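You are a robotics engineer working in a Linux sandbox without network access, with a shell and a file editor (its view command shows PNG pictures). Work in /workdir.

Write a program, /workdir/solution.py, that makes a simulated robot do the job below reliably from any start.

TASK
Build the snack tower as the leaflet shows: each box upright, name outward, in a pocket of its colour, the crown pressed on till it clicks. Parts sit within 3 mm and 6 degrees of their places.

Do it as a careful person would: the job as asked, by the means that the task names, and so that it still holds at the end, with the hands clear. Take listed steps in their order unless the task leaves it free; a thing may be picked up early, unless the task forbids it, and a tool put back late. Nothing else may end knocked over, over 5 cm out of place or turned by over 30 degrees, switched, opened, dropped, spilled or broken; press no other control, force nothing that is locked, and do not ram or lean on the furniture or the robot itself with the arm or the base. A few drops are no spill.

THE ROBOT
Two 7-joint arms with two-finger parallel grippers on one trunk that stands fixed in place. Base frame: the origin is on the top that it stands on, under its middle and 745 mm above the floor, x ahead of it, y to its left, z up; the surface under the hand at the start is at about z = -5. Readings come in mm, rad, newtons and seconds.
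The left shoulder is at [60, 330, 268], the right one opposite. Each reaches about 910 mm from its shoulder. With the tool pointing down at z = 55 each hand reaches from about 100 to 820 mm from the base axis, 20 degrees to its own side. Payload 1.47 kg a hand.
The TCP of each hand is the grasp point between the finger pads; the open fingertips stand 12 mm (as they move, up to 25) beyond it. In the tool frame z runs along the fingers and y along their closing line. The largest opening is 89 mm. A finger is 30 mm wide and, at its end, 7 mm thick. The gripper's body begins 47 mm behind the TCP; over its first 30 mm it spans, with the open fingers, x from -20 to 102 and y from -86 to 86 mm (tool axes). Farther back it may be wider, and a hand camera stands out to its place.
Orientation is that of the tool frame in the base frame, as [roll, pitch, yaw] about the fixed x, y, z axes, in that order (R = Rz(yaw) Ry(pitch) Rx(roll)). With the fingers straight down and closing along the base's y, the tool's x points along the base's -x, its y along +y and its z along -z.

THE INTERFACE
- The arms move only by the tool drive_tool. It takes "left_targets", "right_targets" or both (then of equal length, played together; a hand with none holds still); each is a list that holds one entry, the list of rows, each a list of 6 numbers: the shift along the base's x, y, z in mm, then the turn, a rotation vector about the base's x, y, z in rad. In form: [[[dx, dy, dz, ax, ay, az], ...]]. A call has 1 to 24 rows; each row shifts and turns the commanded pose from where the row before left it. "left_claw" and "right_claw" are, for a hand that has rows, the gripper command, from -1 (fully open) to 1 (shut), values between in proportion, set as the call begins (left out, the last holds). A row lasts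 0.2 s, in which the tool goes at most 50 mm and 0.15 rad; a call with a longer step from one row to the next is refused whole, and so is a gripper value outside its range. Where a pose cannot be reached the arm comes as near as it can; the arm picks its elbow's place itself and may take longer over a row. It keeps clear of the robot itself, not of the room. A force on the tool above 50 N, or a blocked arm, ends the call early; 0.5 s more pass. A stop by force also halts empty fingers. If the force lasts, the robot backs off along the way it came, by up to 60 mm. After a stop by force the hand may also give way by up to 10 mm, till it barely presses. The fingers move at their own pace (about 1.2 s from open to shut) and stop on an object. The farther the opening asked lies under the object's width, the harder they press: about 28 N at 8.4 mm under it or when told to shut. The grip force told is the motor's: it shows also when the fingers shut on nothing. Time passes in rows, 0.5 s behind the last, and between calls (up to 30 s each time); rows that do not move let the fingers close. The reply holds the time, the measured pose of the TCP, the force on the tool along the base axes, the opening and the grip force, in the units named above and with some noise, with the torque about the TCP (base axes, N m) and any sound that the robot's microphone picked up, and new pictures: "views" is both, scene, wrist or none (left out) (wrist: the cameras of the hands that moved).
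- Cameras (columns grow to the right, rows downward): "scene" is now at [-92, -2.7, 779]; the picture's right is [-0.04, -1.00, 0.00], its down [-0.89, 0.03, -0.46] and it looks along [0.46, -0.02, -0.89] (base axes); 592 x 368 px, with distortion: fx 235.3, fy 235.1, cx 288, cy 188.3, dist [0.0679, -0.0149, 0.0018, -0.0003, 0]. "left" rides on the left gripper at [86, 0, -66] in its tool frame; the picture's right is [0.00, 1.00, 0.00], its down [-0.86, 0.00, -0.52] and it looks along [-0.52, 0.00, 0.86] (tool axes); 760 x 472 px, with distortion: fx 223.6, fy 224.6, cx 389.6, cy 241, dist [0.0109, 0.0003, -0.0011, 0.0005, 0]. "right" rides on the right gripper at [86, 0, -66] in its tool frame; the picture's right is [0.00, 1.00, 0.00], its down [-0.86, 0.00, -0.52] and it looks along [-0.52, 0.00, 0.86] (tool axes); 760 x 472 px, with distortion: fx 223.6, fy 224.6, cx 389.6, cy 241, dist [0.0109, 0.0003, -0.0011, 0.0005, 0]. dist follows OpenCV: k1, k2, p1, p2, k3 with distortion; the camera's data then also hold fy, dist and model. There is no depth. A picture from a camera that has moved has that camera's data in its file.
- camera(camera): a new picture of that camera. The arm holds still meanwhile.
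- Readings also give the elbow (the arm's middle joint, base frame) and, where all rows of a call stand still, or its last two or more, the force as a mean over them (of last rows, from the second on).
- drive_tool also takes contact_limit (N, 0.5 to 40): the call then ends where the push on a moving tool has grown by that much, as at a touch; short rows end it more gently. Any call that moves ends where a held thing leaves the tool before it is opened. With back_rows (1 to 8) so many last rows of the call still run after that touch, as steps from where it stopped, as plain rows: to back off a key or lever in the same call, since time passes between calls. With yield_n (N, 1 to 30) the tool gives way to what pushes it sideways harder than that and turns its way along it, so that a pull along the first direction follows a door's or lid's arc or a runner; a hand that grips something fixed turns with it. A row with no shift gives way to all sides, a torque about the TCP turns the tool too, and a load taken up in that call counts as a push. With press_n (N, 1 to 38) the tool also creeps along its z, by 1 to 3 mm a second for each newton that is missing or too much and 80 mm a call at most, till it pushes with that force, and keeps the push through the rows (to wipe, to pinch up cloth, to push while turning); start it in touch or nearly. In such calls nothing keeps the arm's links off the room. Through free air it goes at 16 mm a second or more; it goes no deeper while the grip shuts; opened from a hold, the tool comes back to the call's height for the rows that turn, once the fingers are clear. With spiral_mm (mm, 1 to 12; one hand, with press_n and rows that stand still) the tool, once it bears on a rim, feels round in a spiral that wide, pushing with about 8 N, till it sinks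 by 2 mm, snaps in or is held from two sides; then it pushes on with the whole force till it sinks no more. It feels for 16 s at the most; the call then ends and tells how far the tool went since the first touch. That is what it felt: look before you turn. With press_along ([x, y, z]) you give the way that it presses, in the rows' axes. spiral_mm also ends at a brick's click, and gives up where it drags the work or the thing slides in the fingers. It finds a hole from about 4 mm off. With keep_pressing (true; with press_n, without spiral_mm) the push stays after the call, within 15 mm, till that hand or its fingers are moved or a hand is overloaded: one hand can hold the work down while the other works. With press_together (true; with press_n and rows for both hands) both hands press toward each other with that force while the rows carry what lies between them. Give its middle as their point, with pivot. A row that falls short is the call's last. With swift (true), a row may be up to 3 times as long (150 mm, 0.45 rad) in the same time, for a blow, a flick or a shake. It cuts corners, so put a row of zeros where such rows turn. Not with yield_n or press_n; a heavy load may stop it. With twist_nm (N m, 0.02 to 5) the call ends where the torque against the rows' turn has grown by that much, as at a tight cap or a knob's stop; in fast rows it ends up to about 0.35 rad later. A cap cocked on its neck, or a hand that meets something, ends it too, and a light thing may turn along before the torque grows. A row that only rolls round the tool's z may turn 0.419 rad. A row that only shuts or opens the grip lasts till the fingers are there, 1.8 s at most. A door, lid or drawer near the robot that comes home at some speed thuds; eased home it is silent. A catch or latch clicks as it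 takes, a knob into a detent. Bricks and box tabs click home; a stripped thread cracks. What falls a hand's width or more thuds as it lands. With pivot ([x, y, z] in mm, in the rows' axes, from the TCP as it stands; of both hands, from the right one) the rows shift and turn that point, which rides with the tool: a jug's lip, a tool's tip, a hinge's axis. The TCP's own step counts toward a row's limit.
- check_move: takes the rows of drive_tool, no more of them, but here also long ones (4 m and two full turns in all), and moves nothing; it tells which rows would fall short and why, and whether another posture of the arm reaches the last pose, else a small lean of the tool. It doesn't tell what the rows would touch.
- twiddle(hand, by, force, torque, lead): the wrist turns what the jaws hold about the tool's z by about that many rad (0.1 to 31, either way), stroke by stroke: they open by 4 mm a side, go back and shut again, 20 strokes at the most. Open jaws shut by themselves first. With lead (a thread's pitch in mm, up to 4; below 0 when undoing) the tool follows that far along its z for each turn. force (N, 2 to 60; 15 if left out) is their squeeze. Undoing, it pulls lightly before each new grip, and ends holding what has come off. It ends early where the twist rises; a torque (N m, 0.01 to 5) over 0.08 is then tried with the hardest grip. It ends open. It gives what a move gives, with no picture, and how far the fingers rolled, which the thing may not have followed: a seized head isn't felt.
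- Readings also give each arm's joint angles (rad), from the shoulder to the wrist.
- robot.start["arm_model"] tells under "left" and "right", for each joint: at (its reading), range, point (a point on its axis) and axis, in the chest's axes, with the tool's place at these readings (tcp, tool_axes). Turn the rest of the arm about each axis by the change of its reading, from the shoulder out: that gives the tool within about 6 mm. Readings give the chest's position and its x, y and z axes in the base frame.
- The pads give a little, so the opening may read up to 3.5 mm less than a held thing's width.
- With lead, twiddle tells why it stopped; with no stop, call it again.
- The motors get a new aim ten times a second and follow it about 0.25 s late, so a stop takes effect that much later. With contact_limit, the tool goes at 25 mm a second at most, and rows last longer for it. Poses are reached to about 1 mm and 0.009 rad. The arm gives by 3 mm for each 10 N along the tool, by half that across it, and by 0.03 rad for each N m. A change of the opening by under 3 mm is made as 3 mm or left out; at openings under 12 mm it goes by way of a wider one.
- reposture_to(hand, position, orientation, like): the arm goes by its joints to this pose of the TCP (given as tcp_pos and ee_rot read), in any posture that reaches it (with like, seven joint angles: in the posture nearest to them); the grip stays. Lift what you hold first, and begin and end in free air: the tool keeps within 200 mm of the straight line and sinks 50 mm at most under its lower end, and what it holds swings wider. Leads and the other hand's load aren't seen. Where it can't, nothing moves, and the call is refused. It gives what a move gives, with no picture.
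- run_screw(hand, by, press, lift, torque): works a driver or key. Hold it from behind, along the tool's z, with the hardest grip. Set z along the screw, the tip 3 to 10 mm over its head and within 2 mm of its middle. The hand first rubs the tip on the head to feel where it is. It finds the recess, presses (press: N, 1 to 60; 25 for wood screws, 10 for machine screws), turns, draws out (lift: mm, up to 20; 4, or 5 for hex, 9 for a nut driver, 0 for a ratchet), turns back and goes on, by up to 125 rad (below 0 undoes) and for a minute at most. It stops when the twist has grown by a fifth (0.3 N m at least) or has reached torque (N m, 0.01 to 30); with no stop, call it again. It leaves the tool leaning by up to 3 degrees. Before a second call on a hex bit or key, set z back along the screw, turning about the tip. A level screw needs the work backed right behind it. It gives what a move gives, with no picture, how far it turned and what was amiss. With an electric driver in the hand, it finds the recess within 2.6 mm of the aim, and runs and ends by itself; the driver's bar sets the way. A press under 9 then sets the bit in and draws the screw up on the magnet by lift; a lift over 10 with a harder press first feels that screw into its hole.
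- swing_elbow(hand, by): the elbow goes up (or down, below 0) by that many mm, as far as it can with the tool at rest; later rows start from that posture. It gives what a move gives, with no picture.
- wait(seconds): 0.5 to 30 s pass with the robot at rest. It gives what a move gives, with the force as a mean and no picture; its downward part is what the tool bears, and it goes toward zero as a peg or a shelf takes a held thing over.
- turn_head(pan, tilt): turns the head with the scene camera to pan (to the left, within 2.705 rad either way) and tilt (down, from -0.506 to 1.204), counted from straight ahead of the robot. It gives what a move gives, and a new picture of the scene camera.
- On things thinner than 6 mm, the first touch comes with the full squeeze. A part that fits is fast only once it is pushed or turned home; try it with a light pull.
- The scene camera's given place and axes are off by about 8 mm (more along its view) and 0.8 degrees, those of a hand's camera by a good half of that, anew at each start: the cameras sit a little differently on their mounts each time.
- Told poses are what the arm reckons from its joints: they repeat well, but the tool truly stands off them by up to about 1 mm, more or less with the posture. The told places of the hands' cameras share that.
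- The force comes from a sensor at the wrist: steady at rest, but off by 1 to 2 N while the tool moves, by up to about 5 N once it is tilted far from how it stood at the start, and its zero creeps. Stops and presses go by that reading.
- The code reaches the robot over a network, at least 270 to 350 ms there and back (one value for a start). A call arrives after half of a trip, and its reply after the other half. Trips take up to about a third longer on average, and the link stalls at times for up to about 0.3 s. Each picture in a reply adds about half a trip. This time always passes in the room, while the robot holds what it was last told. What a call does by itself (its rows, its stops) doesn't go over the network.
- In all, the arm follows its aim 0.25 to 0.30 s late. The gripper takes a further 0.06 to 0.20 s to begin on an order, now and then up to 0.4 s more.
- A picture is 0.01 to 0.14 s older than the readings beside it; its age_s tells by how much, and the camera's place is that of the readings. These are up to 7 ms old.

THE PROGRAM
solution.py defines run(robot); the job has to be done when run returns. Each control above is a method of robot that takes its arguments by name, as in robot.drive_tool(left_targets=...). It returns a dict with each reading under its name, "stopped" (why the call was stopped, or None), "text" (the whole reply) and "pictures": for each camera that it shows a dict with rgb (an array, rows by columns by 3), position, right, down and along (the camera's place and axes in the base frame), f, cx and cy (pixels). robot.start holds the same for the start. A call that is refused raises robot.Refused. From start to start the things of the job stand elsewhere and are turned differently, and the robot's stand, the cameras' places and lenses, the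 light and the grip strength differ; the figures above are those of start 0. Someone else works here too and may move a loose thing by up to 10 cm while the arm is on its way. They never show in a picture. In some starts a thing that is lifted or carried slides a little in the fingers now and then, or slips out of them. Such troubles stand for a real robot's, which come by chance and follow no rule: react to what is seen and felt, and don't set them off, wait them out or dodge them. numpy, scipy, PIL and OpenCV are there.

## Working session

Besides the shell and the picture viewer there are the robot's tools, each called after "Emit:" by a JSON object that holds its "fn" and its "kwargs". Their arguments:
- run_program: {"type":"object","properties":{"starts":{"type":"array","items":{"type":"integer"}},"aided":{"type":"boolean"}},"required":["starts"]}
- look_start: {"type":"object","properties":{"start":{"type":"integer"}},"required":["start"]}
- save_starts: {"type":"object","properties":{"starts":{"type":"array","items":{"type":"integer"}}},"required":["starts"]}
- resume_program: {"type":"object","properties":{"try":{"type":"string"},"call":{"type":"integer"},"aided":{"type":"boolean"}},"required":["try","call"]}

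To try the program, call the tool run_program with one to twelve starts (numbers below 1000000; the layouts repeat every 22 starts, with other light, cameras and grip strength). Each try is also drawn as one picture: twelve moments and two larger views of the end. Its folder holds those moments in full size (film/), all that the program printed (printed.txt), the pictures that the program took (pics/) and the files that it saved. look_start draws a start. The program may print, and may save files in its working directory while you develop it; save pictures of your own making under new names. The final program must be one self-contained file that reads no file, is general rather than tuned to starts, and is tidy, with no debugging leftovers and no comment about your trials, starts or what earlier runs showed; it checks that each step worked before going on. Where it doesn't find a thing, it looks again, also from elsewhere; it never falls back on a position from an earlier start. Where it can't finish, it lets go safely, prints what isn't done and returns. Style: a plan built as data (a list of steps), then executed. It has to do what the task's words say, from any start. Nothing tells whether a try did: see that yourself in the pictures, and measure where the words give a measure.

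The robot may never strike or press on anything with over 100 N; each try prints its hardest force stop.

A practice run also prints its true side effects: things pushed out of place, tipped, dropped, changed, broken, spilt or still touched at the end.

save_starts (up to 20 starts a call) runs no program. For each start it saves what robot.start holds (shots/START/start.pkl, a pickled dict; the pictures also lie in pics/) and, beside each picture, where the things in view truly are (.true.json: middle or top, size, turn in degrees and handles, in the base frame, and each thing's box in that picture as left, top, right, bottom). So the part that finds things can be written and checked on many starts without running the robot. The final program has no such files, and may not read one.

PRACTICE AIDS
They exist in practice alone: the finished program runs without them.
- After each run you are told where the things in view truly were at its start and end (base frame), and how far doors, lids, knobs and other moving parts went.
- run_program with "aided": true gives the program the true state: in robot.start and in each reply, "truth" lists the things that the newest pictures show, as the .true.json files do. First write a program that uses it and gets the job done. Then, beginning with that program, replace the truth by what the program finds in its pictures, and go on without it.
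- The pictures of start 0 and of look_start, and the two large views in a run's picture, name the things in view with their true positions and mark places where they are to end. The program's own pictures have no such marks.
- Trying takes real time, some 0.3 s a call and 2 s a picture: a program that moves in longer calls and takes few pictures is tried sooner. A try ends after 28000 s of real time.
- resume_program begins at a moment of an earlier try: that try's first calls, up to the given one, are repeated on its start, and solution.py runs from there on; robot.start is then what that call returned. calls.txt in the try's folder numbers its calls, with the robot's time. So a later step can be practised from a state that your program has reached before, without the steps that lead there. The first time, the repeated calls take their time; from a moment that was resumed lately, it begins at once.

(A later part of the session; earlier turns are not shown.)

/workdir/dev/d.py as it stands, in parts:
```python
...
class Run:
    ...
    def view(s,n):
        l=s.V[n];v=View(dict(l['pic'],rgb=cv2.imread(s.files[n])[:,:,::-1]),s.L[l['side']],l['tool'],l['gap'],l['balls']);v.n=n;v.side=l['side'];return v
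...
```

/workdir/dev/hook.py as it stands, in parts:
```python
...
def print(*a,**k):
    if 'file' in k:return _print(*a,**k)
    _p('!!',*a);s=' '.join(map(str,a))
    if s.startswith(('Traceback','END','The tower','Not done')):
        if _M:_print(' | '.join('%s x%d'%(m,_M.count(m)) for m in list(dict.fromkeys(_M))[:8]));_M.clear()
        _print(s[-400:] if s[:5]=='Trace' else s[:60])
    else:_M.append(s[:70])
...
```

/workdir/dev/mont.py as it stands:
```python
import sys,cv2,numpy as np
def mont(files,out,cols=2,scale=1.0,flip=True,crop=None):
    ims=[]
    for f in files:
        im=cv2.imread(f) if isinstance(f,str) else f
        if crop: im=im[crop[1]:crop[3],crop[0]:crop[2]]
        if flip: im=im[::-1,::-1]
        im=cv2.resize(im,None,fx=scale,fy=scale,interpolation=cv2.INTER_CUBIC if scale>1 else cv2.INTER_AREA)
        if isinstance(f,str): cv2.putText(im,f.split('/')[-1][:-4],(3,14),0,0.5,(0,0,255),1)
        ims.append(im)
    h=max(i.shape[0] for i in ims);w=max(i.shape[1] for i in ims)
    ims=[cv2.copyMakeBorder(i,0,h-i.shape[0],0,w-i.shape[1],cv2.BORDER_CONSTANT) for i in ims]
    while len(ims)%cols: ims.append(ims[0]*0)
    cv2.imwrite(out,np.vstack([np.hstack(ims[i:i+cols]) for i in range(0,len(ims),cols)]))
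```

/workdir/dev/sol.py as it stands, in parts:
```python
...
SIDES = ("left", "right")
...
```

View /tmp/a.png

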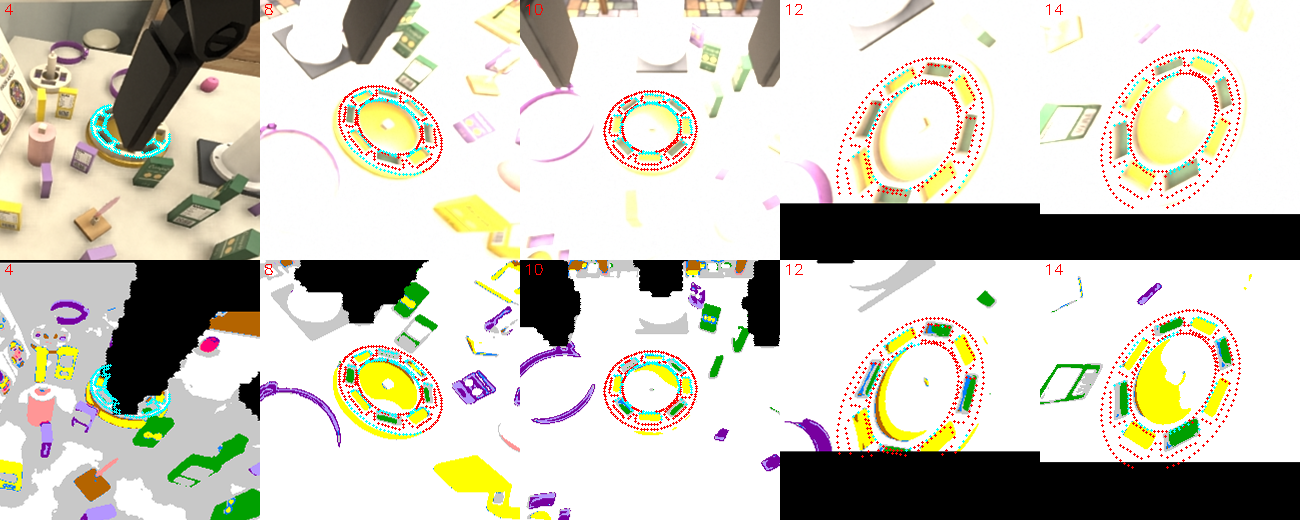

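```bash
cd /workdir/dev; export OMP_NUM_THREADS=1; cat > t65.py <<'E'
from d import *
seen={}
for d in sorted(glob.glob('/workdir/runs/0[12]*_start*')):
    n=int(d.split('start')[1]);F=sorted(glob.glob(d+'/pics/*.png'),key=lambda f:int(f.split('/')[-1].split('_')[0]))[:19]
    if len(F)<19 or n in seen:continue
    o=[]
    for s in SIDES:
        I=[cv2.imread(f)[200:] for f in F[3:] if s in f]
        if not I:break
        I=np.array(I);o.append('%d/%d%%'%(np.percentile(I[...,1],75),100*(I.min(-1)>250).mean()))
    else:seen[n]=' '.join(o)
print(' | '.join(f'{n}: {v}' for n,v in sorted(seen.items())))
R=Run('029_start48');print([int(100*(R.view(n).rgb[200:].min(-1)>250).mean()) for n in range(154) if R.V[n]['side']=='right'][::4])
ims=[cv2.resize(cv2.imread(f'{R.dir}/pics/000_{s}.png'),(507,315)) for s in ('scene','left','right')]+[cv2.resize(R.view(n).rgb[:,:,::-1],(507,315)) for n in (8,10,12)]
mont(ims,'/tmp/a.png',cols=3,flip=False)
E
python t65.py
```

```text
0: 188/0% 178/0% | 1: 157/0% 166/0% | 2: 200/0% 175/0% | 3: 176/0% 145/0% | 4: 187/0% 163/0% | 5: 188/0% 187/0% | 6: 186/0% 157/0% | 7: 180/0% 186/0% | 8: 147/0% 135/0% | 9: 166/0% 156/0% | 10: 164/0% 145/0% | 11: 153/0% 145/0% | 12: 168/0% 163/0% | 13: 152/0% 149/0% | 14: 175/0% 152/0% | 15: 159/0% 129/0% | 16: 188/0% 180/0% | 17: 175/0% 163/0% | 18: 179/0% 163/0% | 19: 185/0% 151/0% | 20: 164/0% 158/0% | 21: 166/0% 151/0% | 22: 161/0% 154/0% | 23: 147/0% 157/0% | 25: 179/0% 141/0% | 26: 199/1% 196/0% | 27: 171/0% 179/0% | 28: 158/0% 141/0% | 30: 167/0% 171/0% | 31: 161/0% 168/0% | 32: 167/0% 175/0% | 33: 165/0% 159/0% | 34: 191/0% 179/0% | 37: 170/0% 166/0% | 38: 160/0% 153/0% | 40: 167/0% 166/0% | 41: 178/0% 161/0% | 42: 206/0% 202/3% | 44: 168/0% 151/0% | 45: 173/0% 199/0% | 46: 190/0% 192/0% | 47: 152/0%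 168/0% | 48: 194/0% 255/55% | 49: 193/0% 196/0% | 50: 158/0% 146/0% | 51: 253/23% 184/0% | 52: 163/0% 170/0% | 53: 174/0% 155/0% | 55: 159/0% 122/0% | 57: 157/0% 155/0% | 58: 155/0% 171/0%
[39, 55, 43, 50, 47, 78, 43, 75, 38, 50, 54, 43, 53, 43, 49, 47, 77, 44, 75]
```

View /tmp/a.png

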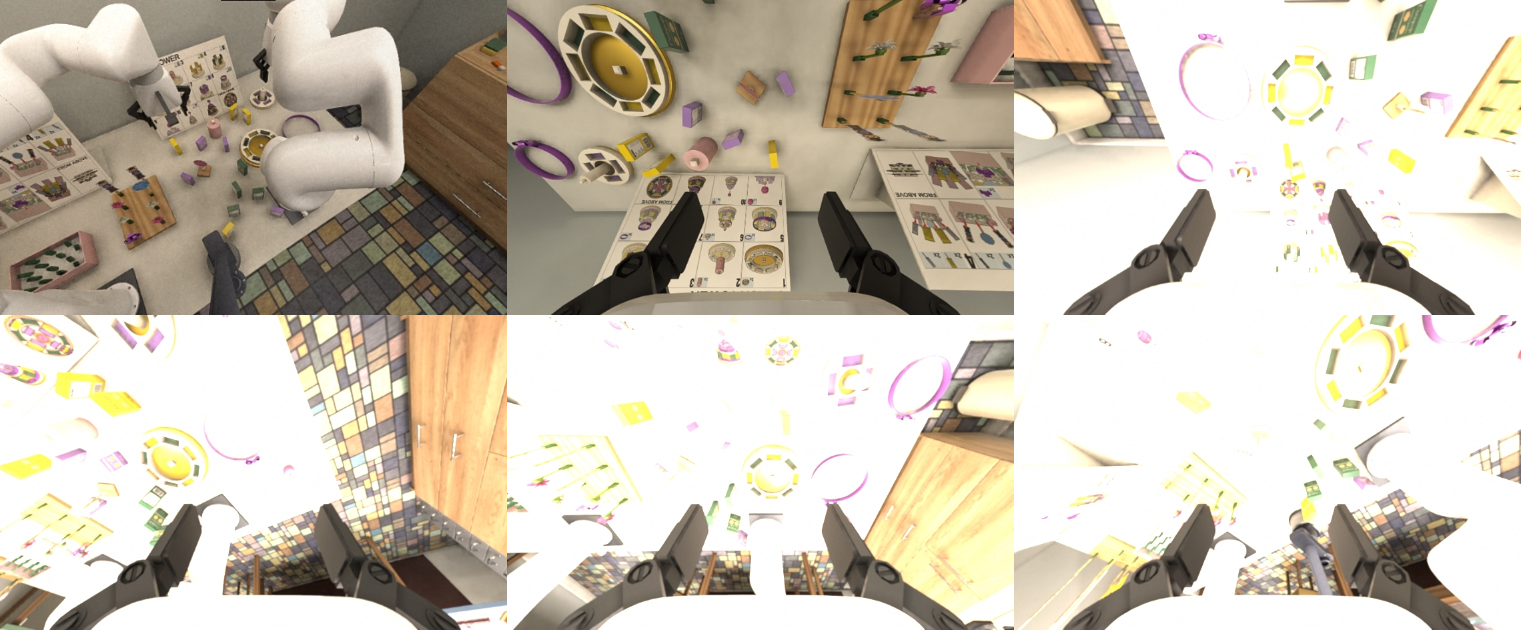

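Emit:
{"fn": "save_starts", "kwargs": {"starts": [1000,1001,1002,1003,1004,1005,1006,1007,1008,1009,1010,1011,1012,1013,1014,1015,1016,1017,1018,1019]}}

```text
shots/1000: start.pkl, pics/000_scene.true.json, pics/000_right.true.json, pics/000_left.true.json
shots/1001: start.pkl, pics/000_scene.true.json, pics/000_right.true.json, pics/000_left.true.json
shots/1002: start.pkl, pics/000_scene.true.json, pics/000_right.true.json, pics/000_left.true.json
shots/1003: start.pkl, pics/000_scene.true.json, pics/000_right.true.json, pics/000_left.true.json
shots/1004: start.pkl, pics/000_scene.true.json, pics/000_right.true.json, pics/000_left.true.json
shots/1005: start.pkl, pics/000_scene.true.json, pics/000_right.true.json, pics/000_left.true.json
shots/1006: start.pkl, pics/000_scene.true.json, pics/000_right.true.json, pics/000_left.true.json
shots/1007: start.pkl, pics/000_scene.true.json, pics/000_right.true.json, pics/000_left.true.json
shots/1008: start.pkl, pics/000_scene.true.json, pics/000_right.true.json, pics/000_left.true.json
shots/1009: start.pkl, pics/000_scene.true.json, pics/000_right.true.json, pics/000_left.true.json
shots/1010: start.pkl, pics/000_scene.true.json, pics/000_right.true.json, pics/000_left.true.json
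shots/1011: start.pkl, pics/000_scene.true.json, pics/000_right.true.json, pics/000_left.true.json
shots/1012: start.pkl, pics/000_scene.true.json, pics/000_right.true.json, pics/000_left.true.json
shots/1013: start.pkl, pics/000_scene.true.json, pics/000_right.true.json, pics/000_left.true.json
shots/1014: start.pkl, pics/000_scene.true.json, pics/000_right.true.json, pics/000_left.true.json
shots/1015: start.pkl, pics/000_scene.true.json, pics/000_right.true.json, pics/000_left.true.json
shots/1016: start.pkl, pics/000_scene.true.json, pics/000_right.true.json, pics/000_left.true.json
shots/1017: start.pkl, pics/000_scene.true.json, pics/000_right.true.json, pics/000_left.true.json
shots/1018: start.pkl, pics/000_scene.true.json, pics/000_right.true.json, pics/000_left.true.json
shots/1019: start.pkl, pics/000_scene.true.json, pics/000_right.true.json, pics/000_left.true.json
```

Emit:
{"fn": "save_starts", "kwargs": {"starts": [1020,1021,1022,1023,1024,1025,1026,1027,1028,1029,1030,1031,1032,1033,1034,1035,1036,1037,1038,1039]}}

```text
shots/1020: start.pkl, pics/000_scene.true.json, pics/000_right.true.json, pics/000_left.true.json
shots/1021: start.pkl, pics/000_scene.true.json, pics/000_right.true.json, pics/000_left.true.json
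shots/1022: start.pkl, pics/000_scene.true.json, pics/000_right.true.json, pics/000_left.true.json
shots/1023: start.pkl, pics/000_scene.true.json, pics/000_right.true.json, pics/000_left.true.json
shots/1024: start.pkl, pics/000_scene.true.json, pics/000_right.true.json, pics/000_left.true.json
shots/1025: start.pkl, pics/000_scene.true.json, pics/000_right.true.json, pics/000_left.true.json
shots/1026: start.pkl, pics/000_scene.true.json, pics/000_right.true.json, pics/000_left.true.json
shots/1027: start.pkl, pics/000_scene.true.json, pics/000_right.true.json, pics/000_left.true.json
shots/1028: start.pkl, pics/000_scene.true.json, pics/000_right.true.json, pics/000_left.true.json
shots/1029: start.pkl, pics/000_scene.true.json, pics/000_right.true.json, pics/000_left.true.json
shots/1030: start.pkl, pics/000_scene.true.json, pics/000_right.true.json, pics/000_left.true.json
shots/1031: start.pkl, pics/000_scene.true.json, pics/000_right.true.json, pics/000_left.true.json
shots/1032: start.pkl, pics/000_scene.true.json, pics/000_right.true.json, pics/000_left.true.json
shots/1033: start.pkl, pics/000_scene.true.json, pics/000_right.true.json, pics/000_left.true.json
shots/1034: start.pkl, pics/000_scene.true.json, pics/000_right.true.json, pics/000_left.true.json
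shots/1035: start.pkl, pics/000_scene.true.json, pics/000_right.true.json, pics/000_left.true.json
shots/1036: start.pkl, pics/000_scene.true.json, pics/000_right.true.json, pics/000_left.true.json
shots/1037: start.pkl, pics/000_scene.true.json, pics/000_right.true.json, pics/000_left.true.json
shots/1038: start.pkl, pics/000_scene.true.json, pics/000_right.true.json, pics/000_left.true.json
shots/1039: start.pkl, pics/000_scene.true.json, pics/000_right.true.json, pics/000_left.true.json
```

Emit:
{"fn": "save_starts", "kwargs": {"starts": [1040,1041,1042,1043,1060,1063,1082,1085,1104,1107,1126,1129,1054,1076,1044,1045,1046,1047,1048,1049]}}

```text
shots/1040: start.pkl, pics/000_scene.true.json, pics/000_right.true.json, pics/000_left.true.json
shots/1041: start.pkl, pics/000_scene.true.json, pics/000_right.true.json, pics/000_left.true.json
shots/1042: start.pkl, pics/000_scene.true.json, pics/000_right.true.json, pics/000_left.true.json
shots/1043: start.pkl, pics/000_scene.true.json, pics/000_right.true.json, pics/000_left.true.json
shots/1060: start.pkl, pics/000_scene.true.json, pics/000_right.true.json, pics/000_left.true.json
shots/1063: start.pkl, pics/000_scene.true.json, pics/000_right.true.json, pics/000_left.true.json
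shots/1082: start.pkl, pics/000_scene.true.json, pics/000_right.true.json, pics/000_left.true.json
shots/1085: start.pkl, pics/000_scene.true.json, pics/000_right.true.json, pics/000_left.true.json
shots/1104: start.pkl, pics/000_scene.true.json, pics/000_right.true.json, pics/000_left.true.json
shots/1107: start.pkl, pics/000_scene.true.json, pics/000_right.true.json, pics/000_left.true.json
shots/1126: start.pkl, pics/000_scene.true.json, pics/000_right.true.json, pics/000_left.true.json
shots/1129: start.pkl, pics/000_scene.true.json, pics/000_right.true.json, pics/000_left.true.json
shots/1054: start.pkl, pics/000_scene.true.json, pics/000_right.true.json, pics/000_left.true.json
shots/1076: start.pkl, pics/000_scene.true.json, pics/000_right.true.json, pics/000_left.true.json
shots/1044: start.pkl, pics/000_scene.true.json, pics/000_right.true.json, pics/000_left.true.json
shots/1045: start.pkl, pics/000_scene.true.json, pics/000_right.true.json, pics/000_left.true.json
shots/1046: start.pkl, pics/000_scene.true.json, pics/000_right.true.json, pics/000_left.true.json
shots/1047: start.pkl, pics/000_scene.true.json, pics/000_right.true.json, pics/000_left.true.json
shots/1048: start.pkl, pics/000_scene.true.json, pics/000_right.true.json, pics/000_left.true.json
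shots/1049: start.pkl, pics/000_scene.true.json, pics/000_right.true.json, pics/000_left.true.json
```

```bash
cd /workdir/dev; cat > t66.py <<'E'
import glob,cv2,numpy as np
r=[]
for d in glob.glob('/workdir/shots/*')+glob.glob('/workdir/runs/02[589]_*'):
    n=int(d.split('/')[-1].split('start')[-1])
    for s in ('left','right'):
        I=cv2.imread(f'{d}/pics/000_{s}.png')
        if I is not None:r.append((int(np.median(I[:280,:,1])),round(100*(I[:280].min(-1)>250).mean()),n,n%22,s[0]))
r=sorted(set(r));print(len(r),r[:6],r[-14:],np.percentile([x[0] for x in r],[25,50,75]))
E
python t66.py
```

```text
222 [(93, 0, 55, 11, 'r'), (110, 0, 8, 8, 'r'), (110, 0, 1026, 14, 'r'), (111, 0, 10, 10, 'r'), (114, 0, 1047, 13, 'r'), (115, 0, 28, 6, 'r')] [(180, 0, 1029, 17, 'l'), (180, 0, 1082, 4, 'l'), (180, 0, 1104, 4, 'l'), (181, 0, 0, 0, 'r'), (181, 0, 1060, 4, 'r'), (182, 0, 0, 0, 'l'), (183, 0, 5, 5, 'r'), (184, 0, 1010, 20, 'r'), (186, 0, 1085, 7, 'l'), (188, 0, 1085, 7, 'r'), (195, 0, 1007, 17, 'r'), (196, 1, 42, 20, 'r'), (219, 1, 51, 7, 'l'), (254, 58, 48, 4, 'r')] [140. 149. 161.]
```

```bash
cd /workdir && wc -l src/* && cat build.sh
```

```text
    19 src/00_head.py
    30 src/05_plan.py
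    83 src/10_math.py
   287 src/20_shapes.py
   116 src/25_kinematics.py
   225 src/30_views.py
    56 src/35_calib.py
   105 src/37_colour.py
   126 src/40_kinds.py
    48 src/48_stereo.py
   392 src/50_scene.py
   330 src/60_planner.py
   159 src/70_arms.py
   405 src/80_builder.py
  2381 total
#!/bin/bash
cd /workdir; cat src/*.py > dev/sol.py
if [ "$1" = final ]; then cp dev/sol.py solution.py; elif [ -n "$1" ]; then cat dev/sol.py "$@" > solution.py; fi
```

```bash
cd /workdir && cat src/80_builder.py
```

```text
# ---------------------------------------------------------------- doing the job

SURVEY = [("left", 400, 330, 180), ("left", 330, 130, -140), ("left", 430, 40, -70),
          ("left", 400, 200, 25), ("right", 270, -610, 150), ("right", 450, -330, 180),
          ("right", 330, -130, 140), ("right", 450, -480, 20)]
ATTEMPTS = 20
NUDGES = [(0, 0), (0, 0), (0, 1.3), (0, -1.3), (1.3, 0), (-1.3, 0), (1.5, 1.5), (-1.5, -1.5),
          (1.5, -1.5), (-1.5, 1.5), (0, 2.7), (0, -2.7), (2.7, 0), (-2.7, 0)]


class Builder:
    """Carries out the steps of the plan."""

    def __init__(self, robot):
        self.rig, self.scene = Rig(robot), Scene()
        self.planner = Planner(self.scene)
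        self.done, self.surveys, self.origin = [], 0, None

    # Moving about and looking

    def travel(self, arm, joints):
        """Takes an arm to a posture through free air, with the other arm out of the way."""
        if joints is not PARKED:
            self.park(arm.other)
        arm.withdraw()
        hand = hand_balls(round(arm.gap))
        if arm.load:
            hand = np.r_[hand, carried_balls(arm.held, arm.load.shape.beads)]
        route = find_route(Space(self.scene, [arm.load]), arm.side, arm.joints, joints, hand,
                           robot_balls(arm.other.side, arm.other.joints))
        if route is None:
            raise OutOfReach(f"there is no clear way for the {arm.side} arm")
        try:
            for posture in route:
                arm.go(posture)
        except Blocked:
            self.scene.fence = self.scene.fence - 60
            for thing in self.scene.known([arm.load]):
                self.scene.fence_in(thing)
            raise

    def park(self, arm):
        if abs(arm.joints - PARKED).max() > 0.2:
            self.travel(arm, PARKED)

    def view_from(self, side, joints):
        arm = self.rig.arms[side]
        self.travel(arm, joints)
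        if arm.gap < 88:
            arm.set_gap(89)
        return arm.look()

    def survey_views(self, paired):
        """Views of the whole table, each time from other angles."""
        views, aside = [], (0, 25, -25)[self.surveys % 3]
        self.surveys += 1
        for side, x, y, heading in SURVEY:
            tool = frame((x, y, 320), turn(2, (heading + aside) * DEG) @ DOWN)
            joints = joints_for(side, tool)
            if joints is not None and Space(self.scene).room(robot_balls(side, joints)[3:]) > 10:
                with suppress(OutOfReach):
                    pair = [self.view_from(side, joints)]
                    if paired:
                        self.rig.arms[side].glide(tool @ frame(40 * Y))
                        pair.append(self.rig.arms[side].look())
                    views += pair
        return views

    def views_around(self, point, sides=SIDES):
        """Near views of a point from up to three sides."""
        views = []
        for heading in CHANCE.uniform(0, 2 * np.pi) + 2 * np.pi * spread(3, 1):
            for side, joints in self.planner.lookouts(point, heading, sides):
                with suppress(OutOfReach):
                    views.append(self.view_from(side, joints))
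                    break
        return views

    def view_tower(self, part):
        """Finds the tower anew in views from all sides of one of its parts."""
        views = self.views_around(part.pose[:3, 3] + 30 * Z)
        self.scene.tower_in_doubt = not views or not self.scene.find_tower(views)
        if self.scene.tower_in_doubt:
            raise Setback("the tower is not to be seen")
        return views

    def find(self, thing):
        """Looks for a thing around where it was last seen, then all over the table."""
        scene, thing.pose = self.scene, None
        if thing.last_place is not None:
            point = scene.ground_under(thing.last_place)
            scene.search(thing, self.views_around(point), scene.spots(point))
        if thing.pose is None:
            scene.search(thing, self.survey_views(False), scene.spots())
        if thing.pose is None:
            raise Setback(f"the {thing.name} is nowhere to be seen")

    # Handling the parts

    @contextmanager
    def visit(self, arm, station):
        """Brings the arm over a station; one that proves out of reach is not planned again."""
        try:
            self.travel(arm, station.joints)
            arm.check_reach(station.tool)
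            arm.way_out = arm.tool
            yield
        except OutOfReach:
            self.planner.failures.append((arm.side, station.tool))
            raise

    def arm_for(self, move):
        if move is None:
            self.planner.failures.clear()
            raise Setback("no hand can get at the part")
        return self.rig.arms[move.side]

    def approach(self, arm, move):
        """Looks at the thing twice on the way down to it; returns the tool's pose in the grip."""
        scene, thing, station = self.scene, move.source.thing, move.pick
        for is_last in (False, True):
            view = arm.look()
            if thing.seat:
                self.check_site(thing.seat, view)
            found = thing.seat or scene.track(thing, [view], facing=True)
            if not found:
                scene.forget(thing)
            if scene.review(view, [thing]) or not found:
                raise Setback("a part is no longer where it was")
            tool = thing.pose @ move.grip.tool
            if not is_near(tool, station.tool, 6, 10):
                raise Setback(f"the {thing.name} stands otherwise than it did")
            if not is_last:
                heights = (carried(thing.pose, thing.shape.points) - tool[:3, 3]) @ station.way
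                arm.glide(frame(np.clip(heights.max() + 30, 35, 60) * station.way) @ tool)
        return tool

    def take(self, arm, move):
        """Closes the hand on a thing."""
        thing, grip, station = move.source.thing, move.grip, move.pick
        arm.set_gap(station.opening)
        with self.visit(arm, station):
            tool = self.approach(arm, move)
            if arm.feel(frame(-grip.dip * Z) @ tool, 5) and not is_near(arm.tool, tool, 3, 3):
                raise OutOfReach(f"the hand met something beside the {thing.name}")
            arm.way_out = frame(HOVER * station.way) @ tool
            arm.set_gap(grip.width - thing.kind.squeeze)
            if not arm.is_gripping() or not -5 < arm.gap - grip.width < 5 + grip.slack:
                arm.set_gap(station.opening)
                self.scene.forget(thing)
                raise OutOfReach(f"the hand missed the {thing.name}")
        offset = (inverse(arm.tool) @ tool)[:3, 3] * (1, 0, 1)
        arm.load, arm.held, self.origin = thing, frame(offset) @ inverse(grip.tool), thing.pose
        thing.parent, thing.seat, self.rig.clicked = None, None, False

    def sight(self, arm, site):
        """Sees how the load sits in the hand; returns the tool's pose that puts it at the site."""
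        scene, thing, view = self.scene, arm.load, arm.look()
        held = scene.track_in_hand(thing, view, arm.held)
        arm.held = arm.held if held is None else held
        if site.seat is None:
            return site.pose @ inverse(arm.held)
        if held is None:
            raise OutOfReach(f"the {thing.name} has shifted in the hand")
        self.check_site(site.seat, view)
        return frame(thing.kind.slides * Z) @ scene.seat_pose(site.seat) @ inverse(arm.held)

    def check_site(self, seat, view):
        under = self.scene.the(seat.step.sighted_by)
        if not self.scene.track(under, [view], loose(1, 1, 1)):
            self.scene.tower_in_doubt = True
            raise OutOfReach(f"the {under.name} is no longer where it was")

    def sink(self, arm, tool):
        """Lowers the load from just above its seat; tells whether it went all the way in.

        A hoop that catches is not felt, but it is seen to swivel in the fingers.
        """
        thing, home = arm.load, tool[2, 3] + 5.5
        caught = arm.feel(frame((thing.kind.sinks - 5) * Z) @ tool, 1.2, 3)
        if "hoop" in thing.name and not caught:
            arm.feel(frame(max(thing.kind.sinks - 14, 0) * Z) @ tool, 2, 3)
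            held = self.scene.track_in_hand(thing, arm.look(), arm.held)
            caught = held is None or apart(held, arm.held)[1] > 3 * DEG
        if thing.kind.slides:
            return not caught and is_near(arm.tool, tool, 1.5, 2)
        if not caught:
            arm.feel(frame(-4 * Z) @ tool, 2, 4)
        if thing.name in ("drum", "tier") and arm.tool[2, 3] > home:
            arm.drive([np.zeros(6)] * 3, press_n=8, spiral_mm=4, press_along=[0, 0, -1])
            arm.aim = arm.tool[:3, 3]
        return arm.tool[2, 3] < home

    def lower(self, arm, site, station):
        """Lowers the load until it rests; if it misses its seat, tries again a little to each side."""
        thing = arm.load
        above = frame(((thing.kind.sinks if site.seat or thing.name == "topper" else 2) + 6) * Z)
        tool = self.sight(arm, site)
        if not is_near(tool, station.tool, 15, 20):
            raise Setback(f"the {thing.name} has shifted in the hand")
        arm.feel(above @ tool, 5)
        for nudge in NUDGES:
            tool = frame(site.pose[:3, :2] @ nudge) @ self.sight(arm, site)
            if not is_near(frame(arm.aim, arm.tool[:3, :3]), above @ tool, 0.3, 0.5):
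                arm.glide(frame(np.r_[tool[:2, 3], arm.aim[2]], tool[:3, :3]))
            if site.seat is None:
                arm.feel(frame(-4 * Z) @ tool, 2, 4)
            if site.seat is None or self.sink(arm, tool):
                return
            arm.glide(above @ tool)
        raise OutOfReach(f"the {thing.name} does not go down")

    def let_go(self, arm, site, station):
        """Opens the hand, draws it back and checks that the thing stands at the site."""
        scene, thing, arm.load = self.scene, arm.load, None
        scene.move(thing, arm.tool @ arm.held)
        arm.way_out = frame(arm.aim + HOVER * station.way, arm.tool[:3, :3])
        arm.set_gap(station.opening)
        arm.withdraw()
        view = arm.look()
        if site.seat:
            self.check_site(site.seat, view)
        scene.move(thing, scene.seat_pose(site.seat) if site.seat else site.pose)
        is_hidden = site.seat and thing.kind.handles
        if not (is_hidden or self.rig.clicked or scene.track(thing, [view])):
            scene.forget(thing)
            raise Setback(f"the {thing.name} did not stay where it was put")
        if site.seat:
            scene.settle(thing, site.seat)

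    def put(self, arm, site, station):
        with self.visit(arm, station):
            self.lower(arm, site, station)
        self.let_go(arm, site, station)

    def carry(self, move):
        arm = self.arm_for(move)
        if move.grip.width:
            self.take(arm, move)
            self.put(arm, move.goal, move.place)
        else:
            self.shove(arm, move)

    def shove(self, arm, move):
        """Pushes a thing along the table with shut fingers."""
        arm.set_gap(0)
        with self.visit(arm, move.pick):
            if arm.feel(self.approach(arm, move), 5):
                raise OutOfReach(f"the hand met something beside the {move.source.thing.name}")
            arm.feel(move.place.tool, 5)
            arm.way_out = frame(HOVER * move.place.way) @ arm.tool
        self.find(move.source.thing)

    def slide(self, move, lift):
        """Moves a thing a short way, lifting it by so many mm only."""
        arm = self.arm_for(move)
        self.take(arm, move)
        tool = frame(arm.aim + lift * Z, arm.tool[:3, :3])
        arm.glide(tool)
        twist = twist_between(move.source.pose, move.goal.pose)
        for share in np.linspace(0, 1, int(length(twist[3:]) / 0.25) + 2)[1:]:
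            arm.feel(nudged(move.source.pose, share * twist) @ inverse(move.source.pose) @ tool, 5)
        arm.feel(frame(-(lift + 3) * Z) @ arm.tool, 2, 8)
        self.let_go(arm, move.goal, move.place)

    def set_aside(self, arm):
        """Puts the load back where it came from, or else on a free spot."""
        thing, grips = arm.load, [Grip(inverse(arm.held), arm.gap + 2, 0)]
        self.scene.move(thing, self.origin)
        origin, _ = self.planner.sites(thing, grips=grips)
        others = self.planner.free_sites(origin, [arm.side], self.origin[:3, 3], thing.kind.rests)
        for site in chain([origin], *others):
            if np.isfinite(site.least_costs[0]) and site.station(arm.side, 0):
                return self.put(arm, site, site.station(arm.side, 0))
        raise Setback(f"there is no place to put the {thing.name} down")

    def empty_hands(self):
        for arm in self.rig.arms.values():
            arm.withdraw()
            if arm.load:
                self.set_aside(arm)

    def recover(self):
        """Empties the hands, finds what is missing and puts back what has left its seat."""
        self.empty_hands()
        if self.scene.tower_in_doubt:
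            self.view_tower(self.scene.the("base"))
        for thing in self.scene.things:
            if thing.pose is None or not (thing.faced or thing.seat or thing.name == "base"):
                self.find(thing)
        for step in self.done:
            if step.action == "fit":
                self.fit(step)

    # The actions of the plan

    def survey(self, step):
        """Finds the parts and the clutter, and calibrates the cameras on the base."""
        scene, views = self.scene, self.survey_views(True)
        if not scene.read_survey(views):
            raise Setback(f"there is no base to be seen on the {step.part}")
        for side in SIDES[::-1]:
            views += self.views_around(scene.the("base").pose[:3, 3], [side])
        scene.refine(views)

    def stand(self, step):
        """Slides the base clear of the robot if need be, and chooses its front."""
        move = self.planner.base_shift()
        if move:
            self.slide(move, 6)
        self.scene.move(self.scene.the(step.part), self.planner.base_front())

    def fit(self, step):
        """Brings all parts of a kind into their seats."""
        for _ in range(ATTEMPTS):
            things = [thing for thing in self.scene.named(step.part) if thing.seat is None]
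            if not things:
                return
            things = [thing for thing in things if self.scene.is_on_tower(thing)] or things
            move = self.planner.next_move(things, self.scene.free_seats(step))
            if move is None:
                self.scene.forget(things[0])
            self.carry(move)
        raise Setback(f"the {step.part} does not come to sit right")

    def inspect(self, step):
        """Checks that a part, and those fitted to it, are in their seats."""
        part = self.scene.the(step.part)
        for thing in self.scene.check_seats(part, self.view_tower(part)):
            raise Setback(f"a {thing.name} is out of its seat")

    def centre(self, step):
        """Shifts a part that has play in its seat until it sits in the middle."""
        thing = self.scene.the(step.part)
        for distance, degrees in ((1.8, 3.5), (2, 4), (2.3, 5), (2.7, 5.5)):
            self.inspect(step)
            source, _ = self.planner.sites(thing, grips=thing.kind.handles)
            goal = source.moved(self.scene.seat_pose(thing.seat), thing.seat)
            if is_near(frame(thing.pose[:3, 3] * (1, 1, 0) + goal.pose[2, 3] * Z, thing.pose[:3, :3]),
                       goal.pose, distance, degrees):
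                return
            self.slide(self.planner.best_move([(source, goal)]), 2.5)
        raise Setback(f"the {thing.name} does not stay in the middle")

    def press(self, step):
        """Presses on the part with shut fingers until it clicks."""
        thing = self.scene.the(step.part)
        top = thing.shape.points[:, 2].max()
        site, _ = self.planner.sites(thing, grips=grips_at(top * Z, ALL_ROUND, 0, depth=-4, most=0))
        if not self.rig.clicked:
            move = self.planner.best_move([(site, site)])
            arm = self.arm_for(move)
            arm.set_gap(0)
            with self.visit(arm, move.pick):
                arm.feel(frame(-8 * Z) @ self.approach(arm, move), 5)
                rest, touch = arm.reading("ft_force")[2], arm.reading("tcp_pos")
                for _ in range(30):
                    drift = arm.reading("tcp_pos") - touch
                    if self.rig.clicked or arm.reading("ft_force")[2] - rest > 40 or length(drift) > 9:
                        break
                    arm.drive([np.r_[-0.5 * drift[:2], -1.3, 0, 0, 0]])
                arm.withdraw()
        if not self.rig.clicked:
            self.scene.tower_in_doubt = True
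            raise Setback(f"the {thing.name} did not click")

    def do(self, step):
        """Carries out a step, mending setbacks; tells whether that worked."""
        for _ in range(ATTEMPTS):
            try:
                if self.done:
                    self.recover()
                getattr(self, step.action)(step)
                self.done.append(step)
                return True
            except Setback as setback:
                print(f"{step.action} {step.part}: {setback}")
        return False

    def retire(self):
        """Sets down whatever is still held and takes the hands away."""
        for _ in range(3):
            with suppress(Setback):
                self.empty_hands()
        for arm in self.rig.arms.values():
            with suppress(Setback):
                if arm.load:
                    arm.load, arm.way_out = None, arm.tool
                    arm.feel(frame((self.scene.table + 30 - arm.aim[2]) * Z) @ arm.tool, 5, 3)
                    arm.set_gap(arm.gap + 14)
                self.park(arm)


def run(robot):
    builder = Builder(robot)
    try:
        for step in PLAN:
            if not builder.do(step):
                break
    finally:
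        builder.retire()
    undone = [f"{step.action} {step.part}" for step in PLAN[len(builder.done):]]
    print("Not done: " + ", ".join(undone) if undone else "The tower is built.")
```

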